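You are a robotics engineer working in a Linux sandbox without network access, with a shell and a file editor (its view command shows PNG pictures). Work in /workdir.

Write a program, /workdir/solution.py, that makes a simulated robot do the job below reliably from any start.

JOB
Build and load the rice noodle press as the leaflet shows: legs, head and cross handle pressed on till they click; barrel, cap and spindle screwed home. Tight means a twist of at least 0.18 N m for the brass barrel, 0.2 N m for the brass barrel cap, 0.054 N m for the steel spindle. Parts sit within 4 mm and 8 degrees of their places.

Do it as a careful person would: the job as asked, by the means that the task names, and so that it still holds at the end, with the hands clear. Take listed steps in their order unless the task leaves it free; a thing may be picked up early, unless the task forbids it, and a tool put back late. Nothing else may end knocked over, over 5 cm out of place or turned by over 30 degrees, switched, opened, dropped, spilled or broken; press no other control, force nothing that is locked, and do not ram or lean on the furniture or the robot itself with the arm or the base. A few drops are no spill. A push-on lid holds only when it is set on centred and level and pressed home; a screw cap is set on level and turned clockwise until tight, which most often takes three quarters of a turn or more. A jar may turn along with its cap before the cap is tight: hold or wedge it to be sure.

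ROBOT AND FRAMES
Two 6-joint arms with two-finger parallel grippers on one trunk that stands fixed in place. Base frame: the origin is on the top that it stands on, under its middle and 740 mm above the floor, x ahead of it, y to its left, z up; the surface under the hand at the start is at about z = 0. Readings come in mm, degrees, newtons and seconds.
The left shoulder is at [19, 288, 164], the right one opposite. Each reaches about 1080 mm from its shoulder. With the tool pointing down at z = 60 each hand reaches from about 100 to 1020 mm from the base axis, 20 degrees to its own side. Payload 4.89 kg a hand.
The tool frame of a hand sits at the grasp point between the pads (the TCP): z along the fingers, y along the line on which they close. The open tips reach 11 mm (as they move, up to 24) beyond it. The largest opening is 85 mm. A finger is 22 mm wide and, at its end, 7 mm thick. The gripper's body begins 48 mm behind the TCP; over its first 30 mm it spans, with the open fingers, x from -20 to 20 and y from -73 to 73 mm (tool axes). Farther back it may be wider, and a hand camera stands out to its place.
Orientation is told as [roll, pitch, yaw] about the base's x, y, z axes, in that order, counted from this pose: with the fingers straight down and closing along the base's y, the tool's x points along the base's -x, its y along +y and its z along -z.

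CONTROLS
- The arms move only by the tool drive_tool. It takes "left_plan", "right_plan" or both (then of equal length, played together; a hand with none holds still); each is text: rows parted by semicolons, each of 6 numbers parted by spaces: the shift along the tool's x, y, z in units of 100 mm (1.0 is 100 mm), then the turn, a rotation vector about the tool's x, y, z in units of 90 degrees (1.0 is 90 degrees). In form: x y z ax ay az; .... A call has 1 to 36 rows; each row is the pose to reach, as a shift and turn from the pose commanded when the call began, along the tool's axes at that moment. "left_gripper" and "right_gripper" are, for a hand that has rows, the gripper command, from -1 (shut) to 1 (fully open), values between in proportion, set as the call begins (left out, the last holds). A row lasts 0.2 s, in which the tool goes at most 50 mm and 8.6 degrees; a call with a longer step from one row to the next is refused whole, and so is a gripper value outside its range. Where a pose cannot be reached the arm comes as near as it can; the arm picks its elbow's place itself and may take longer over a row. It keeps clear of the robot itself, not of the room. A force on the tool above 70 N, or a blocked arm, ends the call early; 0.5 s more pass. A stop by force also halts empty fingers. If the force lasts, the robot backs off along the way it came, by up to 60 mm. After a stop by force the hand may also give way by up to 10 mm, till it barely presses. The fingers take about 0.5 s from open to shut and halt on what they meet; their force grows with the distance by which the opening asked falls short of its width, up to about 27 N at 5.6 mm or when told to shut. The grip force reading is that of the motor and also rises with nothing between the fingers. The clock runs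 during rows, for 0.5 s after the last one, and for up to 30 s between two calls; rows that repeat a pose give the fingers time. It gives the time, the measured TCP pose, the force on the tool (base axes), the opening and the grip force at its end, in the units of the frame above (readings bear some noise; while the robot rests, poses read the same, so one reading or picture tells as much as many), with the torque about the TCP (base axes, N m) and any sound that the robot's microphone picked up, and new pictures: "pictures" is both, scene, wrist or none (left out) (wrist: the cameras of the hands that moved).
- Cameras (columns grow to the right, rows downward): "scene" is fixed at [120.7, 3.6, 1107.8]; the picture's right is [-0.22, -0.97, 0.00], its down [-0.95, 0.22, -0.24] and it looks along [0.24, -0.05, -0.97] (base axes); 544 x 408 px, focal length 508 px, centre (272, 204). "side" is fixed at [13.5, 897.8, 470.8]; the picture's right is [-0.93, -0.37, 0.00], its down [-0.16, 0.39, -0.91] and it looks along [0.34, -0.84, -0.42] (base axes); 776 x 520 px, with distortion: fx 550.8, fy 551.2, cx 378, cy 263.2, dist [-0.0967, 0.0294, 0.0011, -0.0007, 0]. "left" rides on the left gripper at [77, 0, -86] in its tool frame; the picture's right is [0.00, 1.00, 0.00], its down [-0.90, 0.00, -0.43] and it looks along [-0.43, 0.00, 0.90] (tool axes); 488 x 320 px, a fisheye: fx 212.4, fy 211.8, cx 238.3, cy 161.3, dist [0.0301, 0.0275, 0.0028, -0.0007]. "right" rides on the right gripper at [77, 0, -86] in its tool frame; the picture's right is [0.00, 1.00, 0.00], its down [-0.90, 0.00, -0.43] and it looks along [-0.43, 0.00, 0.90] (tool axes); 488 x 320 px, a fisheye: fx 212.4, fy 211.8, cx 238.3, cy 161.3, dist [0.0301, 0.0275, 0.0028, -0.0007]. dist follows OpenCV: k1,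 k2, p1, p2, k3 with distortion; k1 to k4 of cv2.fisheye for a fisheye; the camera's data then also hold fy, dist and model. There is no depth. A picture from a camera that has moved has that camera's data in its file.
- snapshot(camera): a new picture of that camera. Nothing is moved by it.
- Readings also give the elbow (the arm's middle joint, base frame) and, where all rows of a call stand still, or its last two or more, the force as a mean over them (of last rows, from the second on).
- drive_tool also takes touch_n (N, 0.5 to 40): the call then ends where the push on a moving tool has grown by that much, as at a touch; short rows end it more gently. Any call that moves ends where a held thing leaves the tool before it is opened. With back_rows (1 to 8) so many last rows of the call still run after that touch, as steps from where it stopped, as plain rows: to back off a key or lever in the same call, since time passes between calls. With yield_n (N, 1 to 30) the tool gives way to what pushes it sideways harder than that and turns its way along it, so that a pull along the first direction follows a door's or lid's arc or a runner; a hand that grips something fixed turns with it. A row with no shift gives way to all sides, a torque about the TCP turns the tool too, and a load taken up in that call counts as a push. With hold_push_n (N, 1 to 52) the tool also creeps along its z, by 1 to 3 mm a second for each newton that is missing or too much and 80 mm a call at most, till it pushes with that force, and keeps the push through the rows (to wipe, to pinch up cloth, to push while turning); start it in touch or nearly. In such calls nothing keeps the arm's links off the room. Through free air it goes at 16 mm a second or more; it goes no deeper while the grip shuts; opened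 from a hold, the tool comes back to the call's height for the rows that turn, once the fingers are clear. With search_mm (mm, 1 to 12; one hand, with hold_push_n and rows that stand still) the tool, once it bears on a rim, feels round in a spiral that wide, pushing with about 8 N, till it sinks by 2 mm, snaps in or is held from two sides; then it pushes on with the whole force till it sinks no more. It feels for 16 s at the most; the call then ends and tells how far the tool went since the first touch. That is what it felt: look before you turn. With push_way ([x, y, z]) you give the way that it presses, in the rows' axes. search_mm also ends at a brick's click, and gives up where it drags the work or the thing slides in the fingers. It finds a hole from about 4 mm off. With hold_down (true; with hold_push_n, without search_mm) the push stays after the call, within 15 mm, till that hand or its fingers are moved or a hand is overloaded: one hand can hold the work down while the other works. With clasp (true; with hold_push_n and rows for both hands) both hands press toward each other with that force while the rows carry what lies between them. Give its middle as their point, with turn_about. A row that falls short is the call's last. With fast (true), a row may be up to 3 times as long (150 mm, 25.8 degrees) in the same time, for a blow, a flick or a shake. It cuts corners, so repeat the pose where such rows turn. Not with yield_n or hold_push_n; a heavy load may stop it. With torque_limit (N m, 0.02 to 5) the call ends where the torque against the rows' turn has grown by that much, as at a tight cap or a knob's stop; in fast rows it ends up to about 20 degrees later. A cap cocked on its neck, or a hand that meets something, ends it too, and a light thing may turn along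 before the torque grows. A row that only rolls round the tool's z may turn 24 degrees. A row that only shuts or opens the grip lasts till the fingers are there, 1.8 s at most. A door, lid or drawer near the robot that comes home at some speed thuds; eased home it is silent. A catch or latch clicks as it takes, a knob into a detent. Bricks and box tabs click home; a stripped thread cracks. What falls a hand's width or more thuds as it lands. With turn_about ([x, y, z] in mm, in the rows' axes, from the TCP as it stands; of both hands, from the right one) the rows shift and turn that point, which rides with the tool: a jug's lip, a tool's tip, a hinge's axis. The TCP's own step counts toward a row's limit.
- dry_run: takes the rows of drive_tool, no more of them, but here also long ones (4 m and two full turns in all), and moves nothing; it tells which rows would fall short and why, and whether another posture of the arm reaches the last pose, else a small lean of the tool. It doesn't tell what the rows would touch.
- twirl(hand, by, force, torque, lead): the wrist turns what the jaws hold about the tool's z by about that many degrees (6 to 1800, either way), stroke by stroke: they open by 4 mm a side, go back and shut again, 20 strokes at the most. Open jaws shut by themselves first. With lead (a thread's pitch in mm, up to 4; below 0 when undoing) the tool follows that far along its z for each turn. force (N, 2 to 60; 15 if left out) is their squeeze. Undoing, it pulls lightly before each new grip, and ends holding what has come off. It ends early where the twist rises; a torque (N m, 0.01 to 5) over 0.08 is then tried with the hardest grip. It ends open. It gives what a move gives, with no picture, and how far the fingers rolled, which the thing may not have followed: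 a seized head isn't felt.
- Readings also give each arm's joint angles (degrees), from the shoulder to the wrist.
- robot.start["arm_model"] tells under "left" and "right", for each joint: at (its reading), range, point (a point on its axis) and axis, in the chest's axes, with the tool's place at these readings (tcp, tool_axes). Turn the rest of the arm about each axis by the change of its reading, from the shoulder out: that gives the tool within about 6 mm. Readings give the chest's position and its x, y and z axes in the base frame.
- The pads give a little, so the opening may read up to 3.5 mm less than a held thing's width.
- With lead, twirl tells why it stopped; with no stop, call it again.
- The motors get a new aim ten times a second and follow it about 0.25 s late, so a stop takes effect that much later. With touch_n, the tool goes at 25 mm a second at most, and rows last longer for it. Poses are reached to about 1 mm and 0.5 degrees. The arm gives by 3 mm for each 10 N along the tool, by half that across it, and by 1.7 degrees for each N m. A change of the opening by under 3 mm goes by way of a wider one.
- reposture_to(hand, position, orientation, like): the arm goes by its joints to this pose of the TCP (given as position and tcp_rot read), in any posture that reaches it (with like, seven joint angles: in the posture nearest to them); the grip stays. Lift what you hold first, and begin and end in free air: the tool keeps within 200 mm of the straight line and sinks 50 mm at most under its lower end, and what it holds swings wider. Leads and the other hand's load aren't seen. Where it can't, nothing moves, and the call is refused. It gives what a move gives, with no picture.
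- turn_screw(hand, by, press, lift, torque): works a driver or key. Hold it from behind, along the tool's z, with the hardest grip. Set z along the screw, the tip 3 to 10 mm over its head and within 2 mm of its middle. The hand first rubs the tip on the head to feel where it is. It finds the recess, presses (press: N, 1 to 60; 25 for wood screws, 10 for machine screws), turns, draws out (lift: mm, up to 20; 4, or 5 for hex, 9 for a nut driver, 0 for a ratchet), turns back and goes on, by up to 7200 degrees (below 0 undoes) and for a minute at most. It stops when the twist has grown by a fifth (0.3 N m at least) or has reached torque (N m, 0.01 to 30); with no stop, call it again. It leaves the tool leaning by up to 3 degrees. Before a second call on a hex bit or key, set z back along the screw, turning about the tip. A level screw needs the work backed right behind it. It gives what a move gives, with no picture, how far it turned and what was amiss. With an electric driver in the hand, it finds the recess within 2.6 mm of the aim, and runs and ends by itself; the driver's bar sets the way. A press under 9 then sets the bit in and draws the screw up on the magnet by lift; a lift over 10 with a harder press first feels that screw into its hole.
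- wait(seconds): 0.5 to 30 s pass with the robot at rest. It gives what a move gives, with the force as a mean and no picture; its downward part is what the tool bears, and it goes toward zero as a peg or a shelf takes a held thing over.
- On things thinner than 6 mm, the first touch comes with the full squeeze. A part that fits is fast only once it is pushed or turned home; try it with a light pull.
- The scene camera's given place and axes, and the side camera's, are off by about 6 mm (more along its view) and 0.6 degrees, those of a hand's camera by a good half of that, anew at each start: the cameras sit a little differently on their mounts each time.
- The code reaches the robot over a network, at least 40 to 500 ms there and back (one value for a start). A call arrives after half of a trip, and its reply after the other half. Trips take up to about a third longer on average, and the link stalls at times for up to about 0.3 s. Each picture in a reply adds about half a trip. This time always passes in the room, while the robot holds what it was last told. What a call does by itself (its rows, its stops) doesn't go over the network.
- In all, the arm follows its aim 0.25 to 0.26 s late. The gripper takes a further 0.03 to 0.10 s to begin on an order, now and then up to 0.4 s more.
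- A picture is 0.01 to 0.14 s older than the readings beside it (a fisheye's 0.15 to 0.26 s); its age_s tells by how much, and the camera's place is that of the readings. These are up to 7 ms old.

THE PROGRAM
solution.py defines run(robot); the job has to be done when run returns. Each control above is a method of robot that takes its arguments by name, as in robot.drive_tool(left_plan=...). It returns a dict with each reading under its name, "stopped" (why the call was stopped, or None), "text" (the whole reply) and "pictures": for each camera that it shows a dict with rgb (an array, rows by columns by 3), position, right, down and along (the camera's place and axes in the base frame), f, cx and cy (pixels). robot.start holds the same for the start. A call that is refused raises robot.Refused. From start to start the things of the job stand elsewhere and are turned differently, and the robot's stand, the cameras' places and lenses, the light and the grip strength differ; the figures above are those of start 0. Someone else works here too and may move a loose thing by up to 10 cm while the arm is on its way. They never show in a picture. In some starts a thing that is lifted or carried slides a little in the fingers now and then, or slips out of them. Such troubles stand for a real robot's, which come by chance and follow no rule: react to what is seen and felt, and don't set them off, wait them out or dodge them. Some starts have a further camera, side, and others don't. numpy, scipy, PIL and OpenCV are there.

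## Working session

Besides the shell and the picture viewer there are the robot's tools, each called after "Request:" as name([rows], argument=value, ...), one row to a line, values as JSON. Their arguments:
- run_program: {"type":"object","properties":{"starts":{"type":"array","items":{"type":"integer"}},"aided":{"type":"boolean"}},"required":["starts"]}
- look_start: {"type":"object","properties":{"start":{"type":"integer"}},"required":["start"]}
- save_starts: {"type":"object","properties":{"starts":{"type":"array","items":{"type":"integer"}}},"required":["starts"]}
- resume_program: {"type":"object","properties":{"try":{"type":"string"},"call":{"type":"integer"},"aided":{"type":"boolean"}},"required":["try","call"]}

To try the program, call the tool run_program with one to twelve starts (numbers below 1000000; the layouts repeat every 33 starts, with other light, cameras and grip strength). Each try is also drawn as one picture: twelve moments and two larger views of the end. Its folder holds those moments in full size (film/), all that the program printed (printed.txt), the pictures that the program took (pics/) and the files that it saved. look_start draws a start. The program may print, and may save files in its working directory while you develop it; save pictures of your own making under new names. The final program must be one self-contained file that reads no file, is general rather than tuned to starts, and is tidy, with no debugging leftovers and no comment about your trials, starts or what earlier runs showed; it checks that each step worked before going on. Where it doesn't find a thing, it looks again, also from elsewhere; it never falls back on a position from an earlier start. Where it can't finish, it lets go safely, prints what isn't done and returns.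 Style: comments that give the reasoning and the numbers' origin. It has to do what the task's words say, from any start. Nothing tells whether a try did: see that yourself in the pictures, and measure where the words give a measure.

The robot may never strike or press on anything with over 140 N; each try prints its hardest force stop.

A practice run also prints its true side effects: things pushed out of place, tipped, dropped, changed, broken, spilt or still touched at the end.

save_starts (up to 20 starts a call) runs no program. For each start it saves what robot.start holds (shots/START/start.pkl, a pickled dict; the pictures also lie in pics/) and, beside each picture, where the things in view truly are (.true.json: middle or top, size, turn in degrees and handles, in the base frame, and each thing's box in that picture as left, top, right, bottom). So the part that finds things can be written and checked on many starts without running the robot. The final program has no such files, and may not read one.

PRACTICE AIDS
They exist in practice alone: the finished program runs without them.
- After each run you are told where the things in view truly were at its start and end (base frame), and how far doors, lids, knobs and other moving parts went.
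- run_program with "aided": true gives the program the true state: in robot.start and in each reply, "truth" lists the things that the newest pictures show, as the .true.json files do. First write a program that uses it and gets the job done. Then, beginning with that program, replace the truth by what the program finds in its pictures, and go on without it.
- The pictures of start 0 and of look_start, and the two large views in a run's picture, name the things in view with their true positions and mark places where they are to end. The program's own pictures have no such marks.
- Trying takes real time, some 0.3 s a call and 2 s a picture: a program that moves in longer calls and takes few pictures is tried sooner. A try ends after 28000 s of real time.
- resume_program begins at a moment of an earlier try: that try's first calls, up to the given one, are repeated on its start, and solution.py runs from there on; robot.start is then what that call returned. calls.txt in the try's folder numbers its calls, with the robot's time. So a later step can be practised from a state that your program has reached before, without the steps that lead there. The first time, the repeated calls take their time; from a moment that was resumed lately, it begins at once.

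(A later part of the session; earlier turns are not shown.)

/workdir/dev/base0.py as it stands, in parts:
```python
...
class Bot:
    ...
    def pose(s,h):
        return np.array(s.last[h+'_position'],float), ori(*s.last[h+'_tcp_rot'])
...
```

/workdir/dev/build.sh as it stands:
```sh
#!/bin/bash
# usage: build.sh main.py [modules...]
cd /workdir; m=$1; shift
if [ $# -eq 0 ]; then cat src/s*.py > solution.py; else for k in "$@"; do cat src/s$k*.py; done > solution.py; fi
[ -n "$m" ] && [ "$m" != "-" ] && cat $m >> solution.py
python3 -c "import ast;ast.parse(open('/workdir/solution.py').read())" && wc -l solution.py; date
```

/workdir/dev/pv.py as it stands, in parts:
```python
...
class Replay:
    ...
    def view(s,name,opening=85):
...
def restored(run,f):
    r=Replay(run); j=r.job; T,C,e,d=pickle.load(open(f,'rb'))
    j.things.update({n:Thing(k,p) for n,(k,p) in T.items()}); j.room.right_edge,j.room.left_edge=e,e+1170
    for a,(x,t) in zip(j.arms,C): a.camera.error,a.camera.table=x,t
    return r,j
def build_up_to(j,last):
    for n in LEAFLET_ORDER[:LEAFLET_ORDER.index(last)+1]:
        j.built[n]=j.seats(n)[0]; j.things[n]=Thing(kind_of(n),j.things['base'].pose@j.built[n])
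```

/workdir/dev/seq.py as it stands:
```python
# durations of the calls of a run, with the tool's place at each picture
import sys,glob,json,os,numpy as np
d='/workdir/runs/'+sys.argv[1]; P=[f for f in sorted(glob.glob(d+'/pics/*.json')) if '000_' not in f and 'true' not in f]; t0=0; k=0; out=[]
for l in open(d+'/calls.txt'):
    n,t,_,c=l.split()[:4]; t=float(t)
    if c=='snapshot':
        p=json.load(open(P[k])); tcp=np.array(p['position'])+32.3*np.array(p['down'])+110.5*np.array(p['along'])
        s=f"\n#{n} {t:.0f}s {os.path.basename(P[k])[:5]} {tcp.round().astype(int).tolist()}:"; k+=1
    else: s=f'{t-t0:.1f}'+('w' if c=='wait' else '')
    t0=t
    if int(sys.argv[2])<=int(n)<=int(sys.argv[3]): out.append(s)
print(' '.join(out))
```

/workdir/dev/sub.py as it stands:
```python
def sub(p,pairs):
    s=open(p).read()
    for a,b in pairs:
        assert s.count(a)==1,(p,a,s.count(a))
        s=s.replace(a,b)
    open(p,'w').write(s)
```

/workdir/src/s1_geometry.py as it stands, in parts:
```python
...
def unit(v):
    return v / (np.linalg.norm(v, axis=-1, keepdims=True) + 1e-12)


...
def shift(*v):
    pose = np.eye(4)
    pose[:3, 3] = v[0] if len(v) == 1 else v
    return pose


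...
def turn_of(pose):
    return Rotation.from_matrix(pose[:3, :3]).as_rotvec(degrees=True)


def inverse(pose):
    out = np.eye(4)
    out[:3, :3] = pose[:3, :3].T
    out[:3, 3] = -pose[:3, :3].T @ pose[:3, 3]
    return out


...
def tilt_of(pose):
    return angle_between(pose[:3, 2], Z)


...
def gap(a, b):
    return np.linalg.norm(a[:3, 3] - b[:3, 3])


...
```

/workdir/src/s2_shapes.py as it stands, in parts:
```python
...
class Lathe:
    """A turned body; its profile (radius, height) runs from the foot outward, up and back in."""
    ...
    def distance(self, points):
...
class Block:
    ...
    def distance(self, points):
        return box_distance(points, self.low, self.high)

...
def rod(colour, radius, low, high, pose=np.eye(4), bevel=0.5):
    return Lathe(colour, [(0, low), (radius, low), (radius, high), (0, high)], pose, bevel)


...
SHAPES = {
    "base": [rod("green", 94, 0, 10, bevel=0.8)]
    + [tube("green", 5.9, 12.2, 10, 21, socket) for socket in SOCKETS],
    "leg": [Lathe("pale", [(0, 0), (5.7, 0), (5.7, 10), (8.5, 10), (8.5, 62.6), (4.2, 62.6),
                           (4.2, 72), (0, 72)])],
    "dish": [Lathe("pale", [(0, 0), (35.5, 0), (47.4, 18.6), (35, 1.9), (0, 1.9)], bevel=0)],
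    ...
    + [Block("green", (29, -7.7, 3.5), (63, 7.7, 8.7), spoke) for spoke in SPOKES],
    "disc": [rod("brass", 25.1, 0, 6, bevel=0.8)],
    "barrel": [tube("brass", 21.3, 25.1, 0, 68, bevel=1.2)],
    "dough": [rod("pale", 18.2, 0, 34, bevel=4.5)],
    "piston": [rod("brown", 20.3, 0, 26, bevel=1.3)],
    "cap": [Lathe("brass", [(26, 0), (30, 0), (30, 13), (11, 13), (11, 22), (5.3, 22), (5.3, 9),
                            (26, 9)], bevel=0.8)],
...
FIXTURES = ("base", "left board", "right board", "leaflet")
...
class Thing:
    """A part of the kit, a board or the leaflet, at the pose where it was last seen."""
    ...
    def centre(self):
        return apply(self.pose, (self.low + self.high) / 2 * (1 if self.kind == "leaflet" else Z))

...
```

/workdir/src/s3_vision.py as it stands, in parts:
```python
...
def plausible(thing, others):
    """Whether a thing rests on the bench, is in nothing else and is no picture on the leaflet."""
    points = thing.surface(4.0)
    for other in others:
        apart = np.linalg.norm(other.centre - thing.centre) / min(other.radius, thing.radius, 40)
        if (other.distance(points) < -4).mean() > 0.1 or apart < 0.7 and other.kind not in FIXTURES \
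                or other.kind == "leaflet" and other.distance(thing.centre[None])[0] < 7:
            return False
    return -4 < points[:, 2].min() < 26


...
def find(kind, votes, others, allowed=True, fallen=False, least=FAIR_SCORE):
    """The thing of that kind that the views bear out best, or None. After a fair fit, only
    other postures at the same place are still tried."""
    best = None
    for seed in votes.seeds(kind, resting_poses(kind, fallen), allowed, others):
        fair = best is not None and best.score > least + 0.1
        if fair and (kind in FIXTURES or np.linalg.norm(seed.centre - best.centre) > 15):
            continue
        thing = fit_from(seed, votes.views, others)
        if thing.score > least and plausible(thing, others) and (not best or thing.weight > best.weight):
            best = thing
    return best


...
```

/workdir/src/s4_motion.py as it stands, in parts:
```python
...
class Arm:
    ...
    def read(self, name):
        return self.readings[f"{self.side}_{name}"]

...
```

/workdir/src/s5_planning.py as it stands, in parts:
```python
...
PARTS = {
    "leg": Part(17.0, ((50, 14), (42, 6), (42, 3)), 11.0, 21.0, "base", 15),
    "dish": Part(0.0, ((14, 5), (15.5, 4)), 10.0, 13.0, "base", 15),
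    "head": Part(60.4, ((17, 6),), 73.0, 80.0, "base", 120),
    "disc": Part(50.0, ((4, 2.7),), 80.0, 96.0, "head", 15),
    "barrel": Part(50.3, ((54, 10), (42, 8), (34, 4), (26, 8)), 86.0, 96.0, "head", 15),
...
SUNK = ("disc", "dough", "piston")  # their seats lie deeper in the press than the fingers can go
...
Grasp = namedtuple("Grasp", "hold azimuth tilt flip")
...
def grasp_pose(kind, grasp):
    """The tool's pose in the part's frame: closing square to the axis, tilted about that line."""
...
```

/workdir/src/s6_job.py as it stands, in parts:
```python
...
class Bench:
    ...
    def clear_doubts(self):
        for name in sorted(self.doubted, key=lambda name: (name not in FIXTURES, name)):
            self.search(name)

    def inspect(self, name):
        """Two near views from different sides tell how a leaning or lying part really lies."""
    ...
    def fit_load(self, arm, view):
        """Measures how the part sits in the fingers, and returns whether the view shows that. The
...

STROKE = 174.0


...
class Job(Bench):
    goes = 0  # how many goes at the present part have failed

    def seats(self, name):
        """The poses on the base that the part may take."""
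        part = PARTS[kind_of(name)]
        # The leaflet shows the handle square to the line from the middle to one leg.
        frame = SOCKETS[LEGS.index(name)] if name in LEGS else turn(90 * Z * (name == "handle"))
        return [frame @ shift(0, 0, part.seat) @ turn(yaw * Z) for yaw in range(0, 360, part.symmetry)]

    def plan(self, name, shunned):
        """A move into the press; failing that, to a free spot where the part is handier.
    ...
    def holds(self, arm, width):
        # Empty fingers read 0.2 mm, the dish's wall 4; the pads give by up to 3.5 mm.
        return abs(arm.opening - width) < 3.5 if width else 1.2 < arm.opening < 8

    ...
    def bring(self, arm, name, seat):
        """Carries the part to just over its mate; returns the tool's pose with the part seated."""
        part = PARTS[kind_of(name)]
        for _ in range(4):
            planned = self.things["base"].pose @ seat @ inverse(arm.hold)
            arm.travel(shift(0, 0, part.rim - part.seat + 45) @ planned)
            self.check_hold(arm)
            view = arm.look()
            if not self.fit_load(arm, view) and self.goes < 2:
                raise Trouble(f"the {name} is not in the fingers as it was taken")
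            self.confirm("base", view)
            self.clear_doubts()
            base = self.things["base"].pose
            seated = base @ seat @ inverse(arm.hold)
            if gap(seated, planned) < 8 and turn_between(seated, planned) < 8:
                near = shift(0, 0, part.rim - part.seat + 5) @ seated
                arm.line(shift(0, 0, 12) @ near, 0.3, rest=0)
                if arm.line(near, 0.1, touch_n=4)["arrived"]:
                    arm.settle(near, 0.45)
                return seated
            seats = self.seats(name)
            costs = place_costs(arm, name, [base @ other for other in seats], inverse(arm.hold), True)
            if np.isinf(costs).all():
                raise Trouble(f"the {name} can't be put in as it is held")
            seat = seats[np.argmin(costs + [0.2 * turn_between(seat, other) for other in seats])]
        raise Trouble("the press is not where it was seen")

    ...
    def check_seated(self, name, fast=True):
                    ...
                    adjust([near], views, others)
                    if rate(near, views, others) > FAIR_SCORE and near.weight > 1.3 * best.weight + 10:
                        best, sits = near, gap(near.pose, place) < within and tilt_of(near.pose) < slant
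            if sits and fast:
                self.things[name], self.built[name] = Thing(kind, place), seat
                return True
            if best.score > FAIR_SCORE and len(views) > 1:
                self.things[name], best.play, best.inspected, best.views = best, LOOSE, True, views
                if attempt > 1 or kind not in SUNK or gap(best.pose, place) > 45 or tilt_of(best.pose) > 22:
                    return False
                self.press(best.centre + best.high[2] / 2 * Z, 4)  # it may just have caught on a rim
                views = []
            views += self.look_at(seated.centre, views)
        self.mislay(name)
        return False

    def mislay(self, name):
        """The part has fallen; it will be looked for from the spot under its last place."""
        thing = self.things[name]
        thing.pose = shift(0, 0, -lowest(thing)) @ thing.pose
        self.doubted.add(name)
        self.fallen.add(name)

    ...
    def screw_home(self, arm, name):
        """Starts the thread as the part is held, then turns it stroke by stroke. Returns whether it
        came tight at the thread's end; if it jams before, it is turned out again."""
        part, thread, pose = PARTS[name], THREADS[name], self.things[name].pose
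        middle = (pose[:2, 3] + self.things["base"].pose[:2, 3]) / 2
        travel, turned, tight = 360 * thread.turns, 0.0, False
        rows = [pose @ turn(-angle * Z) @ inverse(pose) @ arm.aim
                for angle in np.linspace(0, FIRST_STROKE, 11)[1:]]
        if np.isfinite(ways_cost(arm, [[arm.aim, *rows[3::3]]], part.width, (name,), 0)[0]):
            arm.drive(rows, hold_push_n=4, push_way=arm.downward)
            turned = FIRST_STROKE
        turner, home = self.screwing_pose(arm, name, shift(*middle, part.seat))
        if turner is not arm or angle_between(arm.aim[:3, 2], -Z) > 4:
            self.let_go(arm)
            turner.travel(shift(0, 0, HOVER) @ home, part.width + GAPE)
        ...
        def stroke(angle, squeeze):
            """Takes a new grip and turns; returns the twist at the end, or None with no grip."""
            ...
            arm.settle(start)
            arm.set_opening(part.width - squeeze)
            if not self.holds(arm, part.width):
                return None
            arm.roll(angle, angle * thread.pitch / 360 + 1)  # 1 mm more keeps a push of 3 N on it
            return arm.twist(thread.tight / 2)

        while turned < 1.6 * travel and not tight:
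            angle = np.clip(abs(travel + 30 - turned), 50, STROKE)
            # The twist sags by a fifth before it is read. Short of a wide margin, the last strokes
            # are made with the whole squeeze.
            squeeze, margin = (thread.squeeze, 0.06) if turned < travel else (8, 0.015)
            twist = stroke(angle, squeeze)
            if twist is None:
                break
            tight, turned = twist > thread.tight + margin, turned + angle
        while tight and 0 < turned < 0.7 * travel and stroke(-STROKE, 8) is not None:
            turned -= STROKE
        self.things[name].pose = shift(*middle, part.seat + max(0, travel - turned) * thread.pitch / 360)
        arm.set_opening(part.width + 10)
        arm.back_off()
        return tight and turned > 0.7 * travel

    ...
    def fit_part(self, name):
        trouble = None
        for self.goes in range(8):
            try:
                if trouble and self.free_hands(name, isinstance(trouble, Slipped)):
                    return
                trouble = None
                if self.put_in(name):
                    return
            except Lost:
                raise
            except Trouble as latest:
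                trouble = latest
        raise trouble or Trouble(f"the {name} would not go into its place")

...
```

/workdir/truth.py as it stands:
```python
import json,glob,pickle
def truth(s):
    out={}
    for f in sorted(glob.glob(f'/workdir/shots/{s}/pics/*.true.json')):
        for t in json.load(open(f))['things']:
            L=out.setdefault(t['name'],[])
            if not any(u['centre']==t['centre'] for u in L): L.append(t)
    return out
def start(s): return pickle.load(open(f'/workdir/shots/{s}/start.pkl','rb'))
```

View /tmp/m2.png

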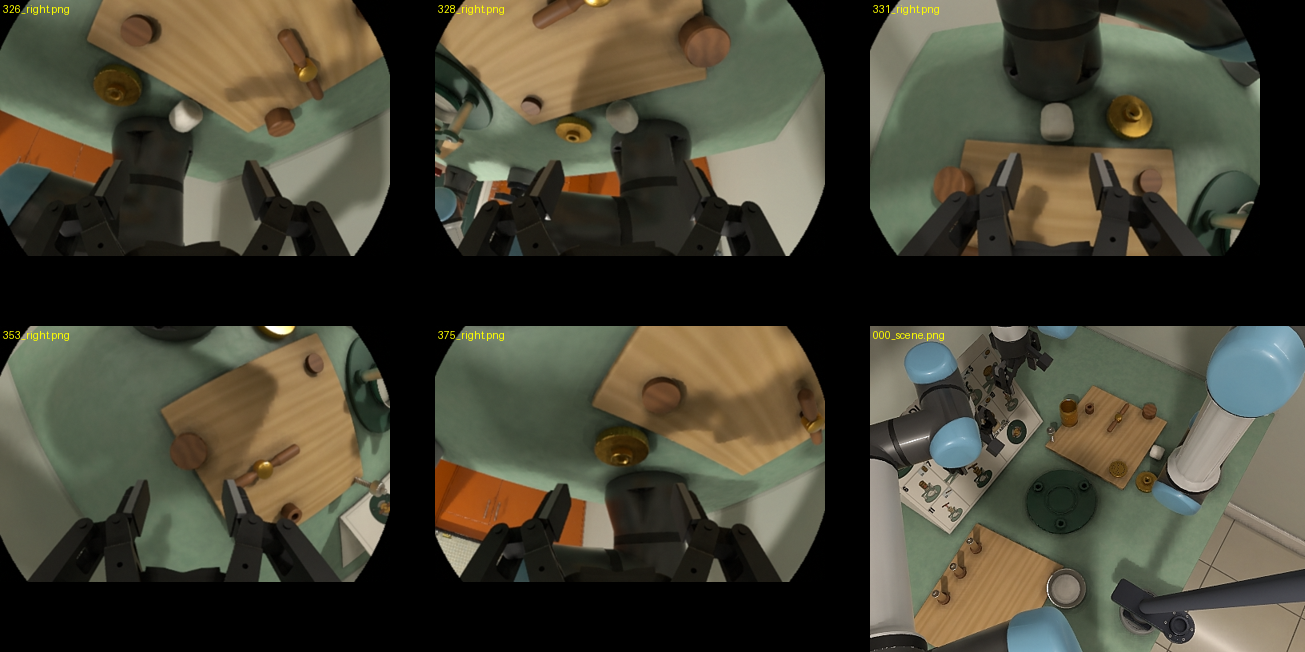

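```bash
cd /workdir && python3 dev/seq.py 038_start1006 100 312 | cut -c1-60; cat > /tmp/t2.py <<'EOF'
exec(open('/workdir/dev/pv.py').read())
r,j=restored('038_start1006','/tmp/s1006.pkl'); arm=j.arms[1]
def test(kind,before,ns,shapes):
    build_up_to(j,before)
    for label,sh in shapes:
        SHAPES[kind]=sh; out=[]
        for n in ns:
            w=PARTS[kind].width; v=r.view(n,w); arm.load=kind; arm.width=w; arm.hold=h=inverse(grasp_pose(kind,Grasp(PARTS[kind].holds[0],0,0,0))); j.things[kind]=Thing(kind,arm.pose@h)
            j.fit_load(arm,v); out.append([*(arm.hold-h)[:3,3],*turn_of(arm.hold@inverse(h))[:2],j.things[kind].score])
        print(kind,label,np.round(np.mean(out,0),2).tolist())
test('disc','head',(185,),[(R,[rod('brass',R,0,6,bevel=.8)]) for R in (25.1,24.9,24.7)])
test('dough','barrel',(288,),[(R,[rod('pale',R,0,34,bevel=4.5)]) for R in (18.2,18,17.8)])
test('piston','dough',(308,),[(R,[rod('brown',R,0,26,bevel=1.3)]) for R in (20.3,20.1,19.9)])
test('cap','piston',(383,414,445,474,503),[((R,H,r2),[Lathe("brass", [(26, 0), (R, 0), (R, H), (r2, H), (r2, 22), (5.3, 22), (5.3, 9),(26, 9)], bevel=0.8)]) for R,H,r2 in ((30,13,11),(29.7,13,11),(29.4,13,11),(30,12.5,11),(30,13.5,11),(30,14,11),(30,13,10.7),(30,13,11.3))])
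EOF
python3 /tmp/t2.py
```

```text
2.0 0.9 0.9 1.7 1.1 2.5 
#106 218s 130_l [247, -53, 101]: 3.0 
#108 221s 132_l [335, -21, 126]: 4.3 
#110 225s 134_l [271, 365, 101]: 1.8 3.4 1.1 0.9 0.8 1.6 1.7
#120 243s 146_l [341, -21, 151]: 2.2 2.1 0.9 0.9 0.8 2.5 1.9
#129 257s 156_l [377, -19, 156]: 4.6 2.9 2.8 2.9 4.1 2.9 2.8
#144 305s 174_r [249, -212, 112]: 1.8 3.4 0.9 0.9 0.9 1.9 1.
#154 322s 185_r [333, -23, 164]: 2.1 2.1 0.9 0.9 1.8 1.0 2.5
#162 333s 193_r [331, -26, 188]: 3.8 
#164 337s 196_r [503, -384, 143]: 3.6 
#166 341s 198_r [515, -303, 125]: 5.9 
#168 347s 200_r [529, -384, 135]: 1.7 3.4 1.6 1.7 2.1 3.5 
#175 361s 208_r [334, -23, 204]: 2.1 2.1 0.9 0.8 0.9 1.8 2.7
#223 435s 259_r [336, -23, 219]: 4.2 2.9 2.4 2.9 3.8 2.9 2.0
#241 488s 279_r [185, -201, 110]: 1.5 3.5 0.8 1.3 1.7 2.1 2.
#249 502s 288_r [337, -22, 241]: 2.0 2.1 0.9 0.8 1.0 3.1 1.1
#258 516s 297_r [353, -10, 246]: 5.2 
#260 521s 300_r [261, -411, 84]: 1.6 3.4 1.1 1.5 1.7 2.1 3.9
#268 536s 308_r [343, -16, 229]: 2.1 2.1 1.5 3.7 1.1 2.5 
#275 550s 316_r [391, 15, 226]: 4.5 
#277 554s 318_r [311, -14, 234]: 4.1 2.6 2.2 2.7 2.7 
#283 569s 324_r [310, -15, 236]: 4.5 
#285 573s 326_r [317, -39, 236]: 4.6 
#287 578s 328_r [358, -7, 246]: 3.9 
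#289 582s 331_r [340, -20, 249]: 1.8 3.4 1.6 1.7 2.1 2.1 
#296 595s 338_r [329, -25, 234]: 2.1 2.1 1.9 3.1 1.0 2.5 
#303 608s 345_r [317, -34, 245]: 3.4 
#305 612s 347_r [397, -246, 107]: 1.8 3.4 1.6 1.7 2.1 3.4 
#312 626s 355_r [332, -23, 223]:
disc 25.1 [-0.28, 0.58, 0.31, -0.04, 2.18, 0.91]
disc 24.9 [-0.23, 0.66, 0.28, -0.07, 1.65, 1.0]
disc 24.7 [-0.13, 0.64, 0.18, -0.08, 1.09, 1.02]
dough 18.2 [-8.91, 0.64, 3.7, -0.19, -11.93, 0.91]
dough 18 [-7.98, 0.65, 2.18, -0.18, -12.54, 0.93]
dough 17.8 [-7.23, 0.64, 1.18, -0.18, -12.57, 0.9]
piston 20.3 [-16.44, 0.35, -3.26, -0.03, -48.65, 0.85]
piston 20.1 [-9.95, 0.37, 1.33, 0.01, -28.46, 0.94]
piston 19.9 [-9.32, 0.38, 0.52, 0.01, -28.48, 0.98]
cap (30, 13, 11) [-0.77, 0.68, 0.19, -0.16, -0.15, 0.6]
cap (29.7, 13, 11) [-0.59, 0.73, 0.02, -0.09, -0.88, 0.67]
cap (29.4, 13, 11) [-0.33, 0.74, -0.29, -0.03, -1.36, 0.69]
cap (30, 12.5, 11) [-0.89, 0.69, -0.04, -0.15, -0.45, 0.61]
cap (30, 13.5, 11) [-0.65, 0.75, 0.19, -0.05, 1.21, 0.63]
cap (30, 14, 11) [-0.51, 0.77, 0.35, 0.0, 1.66, 0.63]
cap (30, 13, 10.7) [-0.75, 0.65, 0.11, -0.19, 0.11, 0.55]
cap (30, 13, 11.3) [-0.79, 0.68, 0.23, -0.13, -0.25, 0.62]
```

```bash
cd /workdir && python3 - <<'EOF'
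exec(open('dev/sub.py').read())
sub('src/s2_shapes.py',[
('rod("brass", 25.1, 0, 6, bevel=0.8)','rod("brass", 24.8, 0, 6, bevel=0.8)'),
('rod("pale", 18.2, 0, 34, bevel=4.5)','rod("pale", 18, 0, 34, bevel=4.5)'),
('rod("brown", 20.3, 0, 26, bevel=1.3)','rod("brown", 20, 0, 26, bevel=1.3)'),
('[(26, 0), (30, 0), (30, 13), (11, 13)','[(26, 0), (29.5, 0), (29.5, 13), (11, 13)'),
])
sub('src/s3_vision.py',[
("""    return -4 < points[:, 2].min() < 26
""","""    under = np.r_[thing.centre[:2], points[:, 2].min()]
    on_post = under[2] < 26 and any(other.distance(under[None])[0] < 15 for other in others)
    return -4 < under[2] and (under[2] < 15.5 or on_post)
"""),
("""        if fair and (kind in FIXTURES or np.linalg.norm(seed.centre - best.centre) > 15):
""","""        if fair and (kind in FIXTURES or np.hypot(*(seed.centre - best.centre)[:2]) > 15 + 10 * fallen):
"""),
])
sub('src/s6_job.py',[
("""    goes = 0  # how many goes at the present part have failed
""","""    goes = 0  # how many goes at the present part have failed
    nudge = 0 * Z  # and what they have shown about the aim
"""),
("""            seated = base @ seat @ inverse(arm.hold)
""","""            seated = shift(self.nudge) @ base @ seat @ inverse(arm.hold)
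"""),
("""                if attempt > 1 or kind not in SUNK or gap(best.pose, place) > 45 or tilt_of(best.pose) > 22:
                    return False
""","""                if attempt > 1 or kind not in SUNK or gap(best.pose, place) > 45 or tilt_of(best.pose) > 22:
                    self.correct_aim(best, place)
                    return False
"""),
("""    def mislay(self, name):
""","""    def correct_aim(self, thing, place):
        \"\"\"A part that has caught on its mate's rim leans toward the hole; the cap, which goes over
        it, leans away. The next go aims 1 mm, the play between them, nearer to the true middle.\"\"\"
        if 6 < tilt_of(thing.pose) < 50 and np.hypot(*(thing.centre - place[:3, 3])[:2]) < 12:
            way = unit(thing.pose[:3, 2] * (X + Y)) * (-1 if thing.kind == "cap" else 1)
            self.nudge = 0.7 * self.nudge + way

    def mislay(self, name):
"""),
("""        trouble = None
        for self.goes in range(8):
""","""        trouble, self.nudge = None, 0 * Z
        for self.goes in range(8):
"""),
("""        travel, turned, tight = 360 * thread.turns, 0.0, False
""","""        travel, turned, twist, tight = 360 * thread.turns, 0.0, 0.0, False
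"""),
("""            angle = np.clip(abs(travel + 30 - turned), 50, STROKE)
            # The twist sags by a fifth before it is read. Short of a wide margin, the last strokes
            # are made with the whole squeeze.
            squeeze, margin = (thread.squeeze, 0.06) if turned < travel else (8, 0.015)
            twist = stroke(angle, squeeze)
            if twist is None:
                break
            tight, turned = twist > thread.tight + margin, turned + angle
""","""            # Near the end the strokes are short: a long one against the stop would wring the legs.
            angle = np.clip(travel + 30 - turned, 30 if twist > 0.1 else 50, STROKE)
            # Short of a wide margin, the last strokes are made with the whole squeeze.
            squeeze, margin = (thread.squeeze, 0.06) if turned < travel else (WHOLE_SQUEEZE, 0.015)
            before, twist = twist, stroke(angle, squeeze)
            if twist is None:
                break
            # The twist sags by a fifth before it is read; two such readings in a row will do too.
            tight = twist > thread.tight + margin or min(before, twist) > max(0.8 * thread.tight, 0.07)
            turned += angle
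"""),
("""stroke(-STROKE, 8) is not None""","""stroke(-STROKE, WHOLE_SQUEEZE) is not None"""),
("""STROKE = 174.0
""","""STROKE = 174.0  # just under the half turn that one call can make
WHOLE_SQUEEZE = 11.0  # well past the 5.6 mm at which the fingers' force is at its most
"""),
])
EOF
dev/build.sh dev/main_dev.py; cat > /tmp/t1.py <<'EOF'
exec(open('/workdir/dev/pv.py').read())
r,j=restored('038_start1010','/tmp/s1010.pkl'); build_up_to(j,'leg 3')
j.mislay('dish'); q=[173,175,178,180,187,189,192,194]
j.look_at=lambda *a,**k:[r.view(q.pop(0))]
of=fit_from
def fit_from(seed,v,o):
    t=of(seed,v,o); print('   fit',seed.centre,'%.0f'%tilt_of(seed.pose),'->',t.centre,'t%.0f s%.2f w%.0f'%(tilt_of(t.pose),t.score,t.weight),plausible(t,o)); return t
for k in range(2):
    j.doubted.add('dish')
    j.clear_doubts(); d=j.things['dish']; print('found',d.centre,tilt_of(d.pose),d.score)
    j.inspect('dish'); d=j.things['dish']; print('inspected',d.centre,tilt_of(d.pose),d.score,j.doubted)
    t=time.time(); p=j.plan('dish',[]); print(p[0] and (p[0].arm.side,p[0].grasp,p[0].cost),p[1],time.time()-t)
EOF
python3 /tmp/t1.py
```

```text
2286 solution.py
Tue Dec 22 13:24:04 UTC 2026
   fit [533.5 391.8  21.3] 180 -> [533.1 394.   27.5] t180 s0.92 w301 False
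   fit [533.5 395.8   9.3] 0 -> [532.9 394.1   9.1] t0 s1.31 w409 True
found [532.9 394.1   9.1] 0.03301111194148218 1.3097040529710564
   fit [532.9 394.1   9.1] 0 -> [532.9 394.    9. ] t0 s1.21 w448 True
   fit [531.2 392.5  21.3] 180 -> [532.7 393.8  27.2] t180 s0.91 w346 False
   fit [535.2 392.5   9.3] 0 -> [532.9 394.    9. ] t0 s1.21 w448 True
inspected [532.9 394.    9. ] 0.06862945716505084 1.2076476843432007 set()
('left', Grasp(hold=(15.5, 4), azimuth=30, tilt=0, flip=0), 28.561532045094154) True 0.3989524841308594
   fit [531.2 392.3  21.3] 180 -> [532.9 393.9  27.3] t180 s0.92 w303 False
   fit [535.2 392.3   9.3] 0 -> [532.7 394.1   9.1] t0 s1.28 w399 True
found [532.7 394.1   9.1] 0.0334596525675112 1.283121300155824
   fit [532.7 394.1   9.1] 0 -> [532.9 394.2   8.8] t0 s1.13 w423 True
   fit [531.  392.4  21.3] 180 -> [532.8 394.1  26.8] t180 s0.88 w336 False
   fit [535.  392.4   9.3] 0 -> [532.9 394.2   8.8] t0 s1.13 w423 True
inspected [532.9 394.2   8.8] 0.061872423393692345 1.1348687582945975 set()
('left', Grasp(hold=(15.5, 4), azimuth=30, tilt=0, flip=0), 29.10388371558167) True 0.47971224784851074
```

```bash
cd /workdir; cat dev/main_drop.py; for d in runs/0{29,30,32,35,37}_*; do grep -h "SLIP" $d/notes.txt 2>/dev/null | sed "s/.*SLIP//; s/array//" | tr -d '\n' | sed "s|^|$(basename $d) |; s/$/\n/"; done; grep -h -B1 "left the tool" runs/03[2357]_*/log.txt | grep "left the tool" | grep "^#" | sed 's/.*plan=\([0-9]*r\[[^]]*\]\).*\(stopped in row [0-9]*\).*/\1 \2/' | cut -c1-100 | head -30
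```

```text
# ---- drop torture: lets parts fall on purpose
_T={'rng':None,'todo':{},'calls':0}
_olddrive=Arm.drive
def _drive(s,poses,opening=None,**o):
    if _T['rng'] is None:
        _T['rng']=g=np.random.default_rng(int(abs(s.robot.start['left_position'][0]*1000+s.robot.start['right_position'][1]*10))+SEED)
        _T['todo']={n:(2 if g.uniform()<.25 else 3,g.uniform(.15,1)) for n in LEAFLET_ORDER if g.uniform()<ODDS.get(n,.3)}
        _note('TORTURE',_T['todo'])
    _T['calls']=_T['calls']+1 if s.load else 0
    if s.load in _T['todo'] and _T['todo'][s.load][0]==_T['calls'] and len(poses)>3:
        share=_T['todo'].pop(s.load)[1]; k=max(1,min(len(poses)-2,int(share*(len(poses)-2))))
        _olddrive(s,poses[:k],opening,**o); _olddrive(s,poses[k:k+2],s.width+7); _olddrive(s,[s.aim],0)
        _note('DROPPED',s.load,s.room.things[s.load].centre,'base',s.room.things['base'].centre)
        raise Slipped(f"the {s.load} has slipped out of the fingers")
    return _olddrive(s,poses,opening,**o)
Arm.drive=_drive
SEED=0
ODDS={'leg 1':.2,'leg 2':.1,'leg 3':.2,'handle':.7,'spindle':.5,'cap':.5}
029_start11  [('leg 1', ([ 397.3, -141.2,   97.8]))] [('piston', ([ 261.1, -516.4,  138.8]))]
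029_start22  [('leg 2', ([411.7, 205.7, 163.8]))]
030_start0  [('leg 1', ([287.1,  72.5,  98.5]))]
030_start13  [('barrel', ([433. , -36.5, 210.4]))] [('piston', ([ 171.3, -191.3,   70.9]))]
030_start14  [('dish', ([235.8,  -6.2,  90.8]))]
030_start18  [('leg 3', ([445.2, 372.8, 160.8]))]
030_start22  [('leg 1', ([400.5, -30.2, 136.7]))]
032_start18  [('handle', ([ 375. , -116.7,  238.1]))]
032_start22  [('disc', ([ 237.3, -260.5,   60.6]))] [('piston', ([ 214.9, -470.4,  128.6]))]
035_start46  [('barrel', ([ 472.9, -130.7,  124.6]))] [('barrel', ([372.8,  44. , 237.6]))]
035_start66  [('dish', ([181.6, 160. ,  64.9]))]
035_start90  [('piston', ([ 177.9, -285.9,   51.6]))]
037_start120  [('leg 3', ([426. , 173.7, 153.1]))] [('leg 3', ([434.5, 344.8, 161. ]))] [('head', ([376.2,  91.9, 159.8]))]
037_start130  [('dough', ([353.1,  -9.9, 226.5]))]
14r[-3.35 -0.104 -1.47 -0.00084 -0.00296 -0.0188] stopped in row 8
5r[0.0518 -0.0002 -0.193 0 0 0] stopped in row 5
7r[0.353 0.219 -0.564 0 0 0] stopped in row 7
7r[-0.00142 -0.00111 -0.7 0 0 0] stopped in row 7
7r[-0.00209 -0.00121 -0.7 0 0 0] stopped in row 7
7r[-0.00141 0.00041 -0.7 0 0 0] stopped in row 7
7r[0.0246 -0.212 -0.667 0 0 0] stopped in row 2
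3r[0 0 0 0 0 0] stopped in row 3
7r[0.349 0.181 -0.579 0 0 0] stopped in row 7
18r[1.82 2.11 1.03 0.0267 -0.884 -0.589] stopped in row 9
7r[0.00165 0.39 -0.581 0 0 0] stopped in row 1
5r[0.142 2e-05 -0.141 0 0 0] stopped in row 5
15r[1.52 -3.95 0.38 0.00121 0.00133 0.475] stopped in row 8
7r[-0.00159 -0.0018 -0.7 0 0 0] stopped in row 7
15r[-0.146 -4.03 -0.334 -0.189 0.00112 0.323] stopped in row 12
14r[1.16 3.8 -0.959 0.00013 0.00115 -0.137] stopped in row 10
```

```bash
cd /workdir && ls && cat dev/build.sh && wc -l src/*.py && ls tries 2>/dev/null | tail -20
```

```text
dev
pics
runs
shots
solution.py
src
start0
truth.py
#!/bin/bash
# usage: build.sh main.py [modules...]
cd /workdir; m=$1; shift
if [ $# -eq 0 ]; then cat src/s*.py > solution.py; else for k in "$@"; do cat src/s$k*.py; done > solution.py; fi
[ -n "$m" ] && [ "$m" != "-" ] && cat $m >> solution.py
python3 -c "import ast;ast.parse(open('/workdir/solution.py').read())" && wc -l solution.py; date
   228 src/s1_geometry.py
   222 src/s2_shapes.py
   455 src/s3_vision.py
   340 src/s4_motion.py
   211 src/s5_planning.py
   749 src/s6_job.py
  2205 total
```

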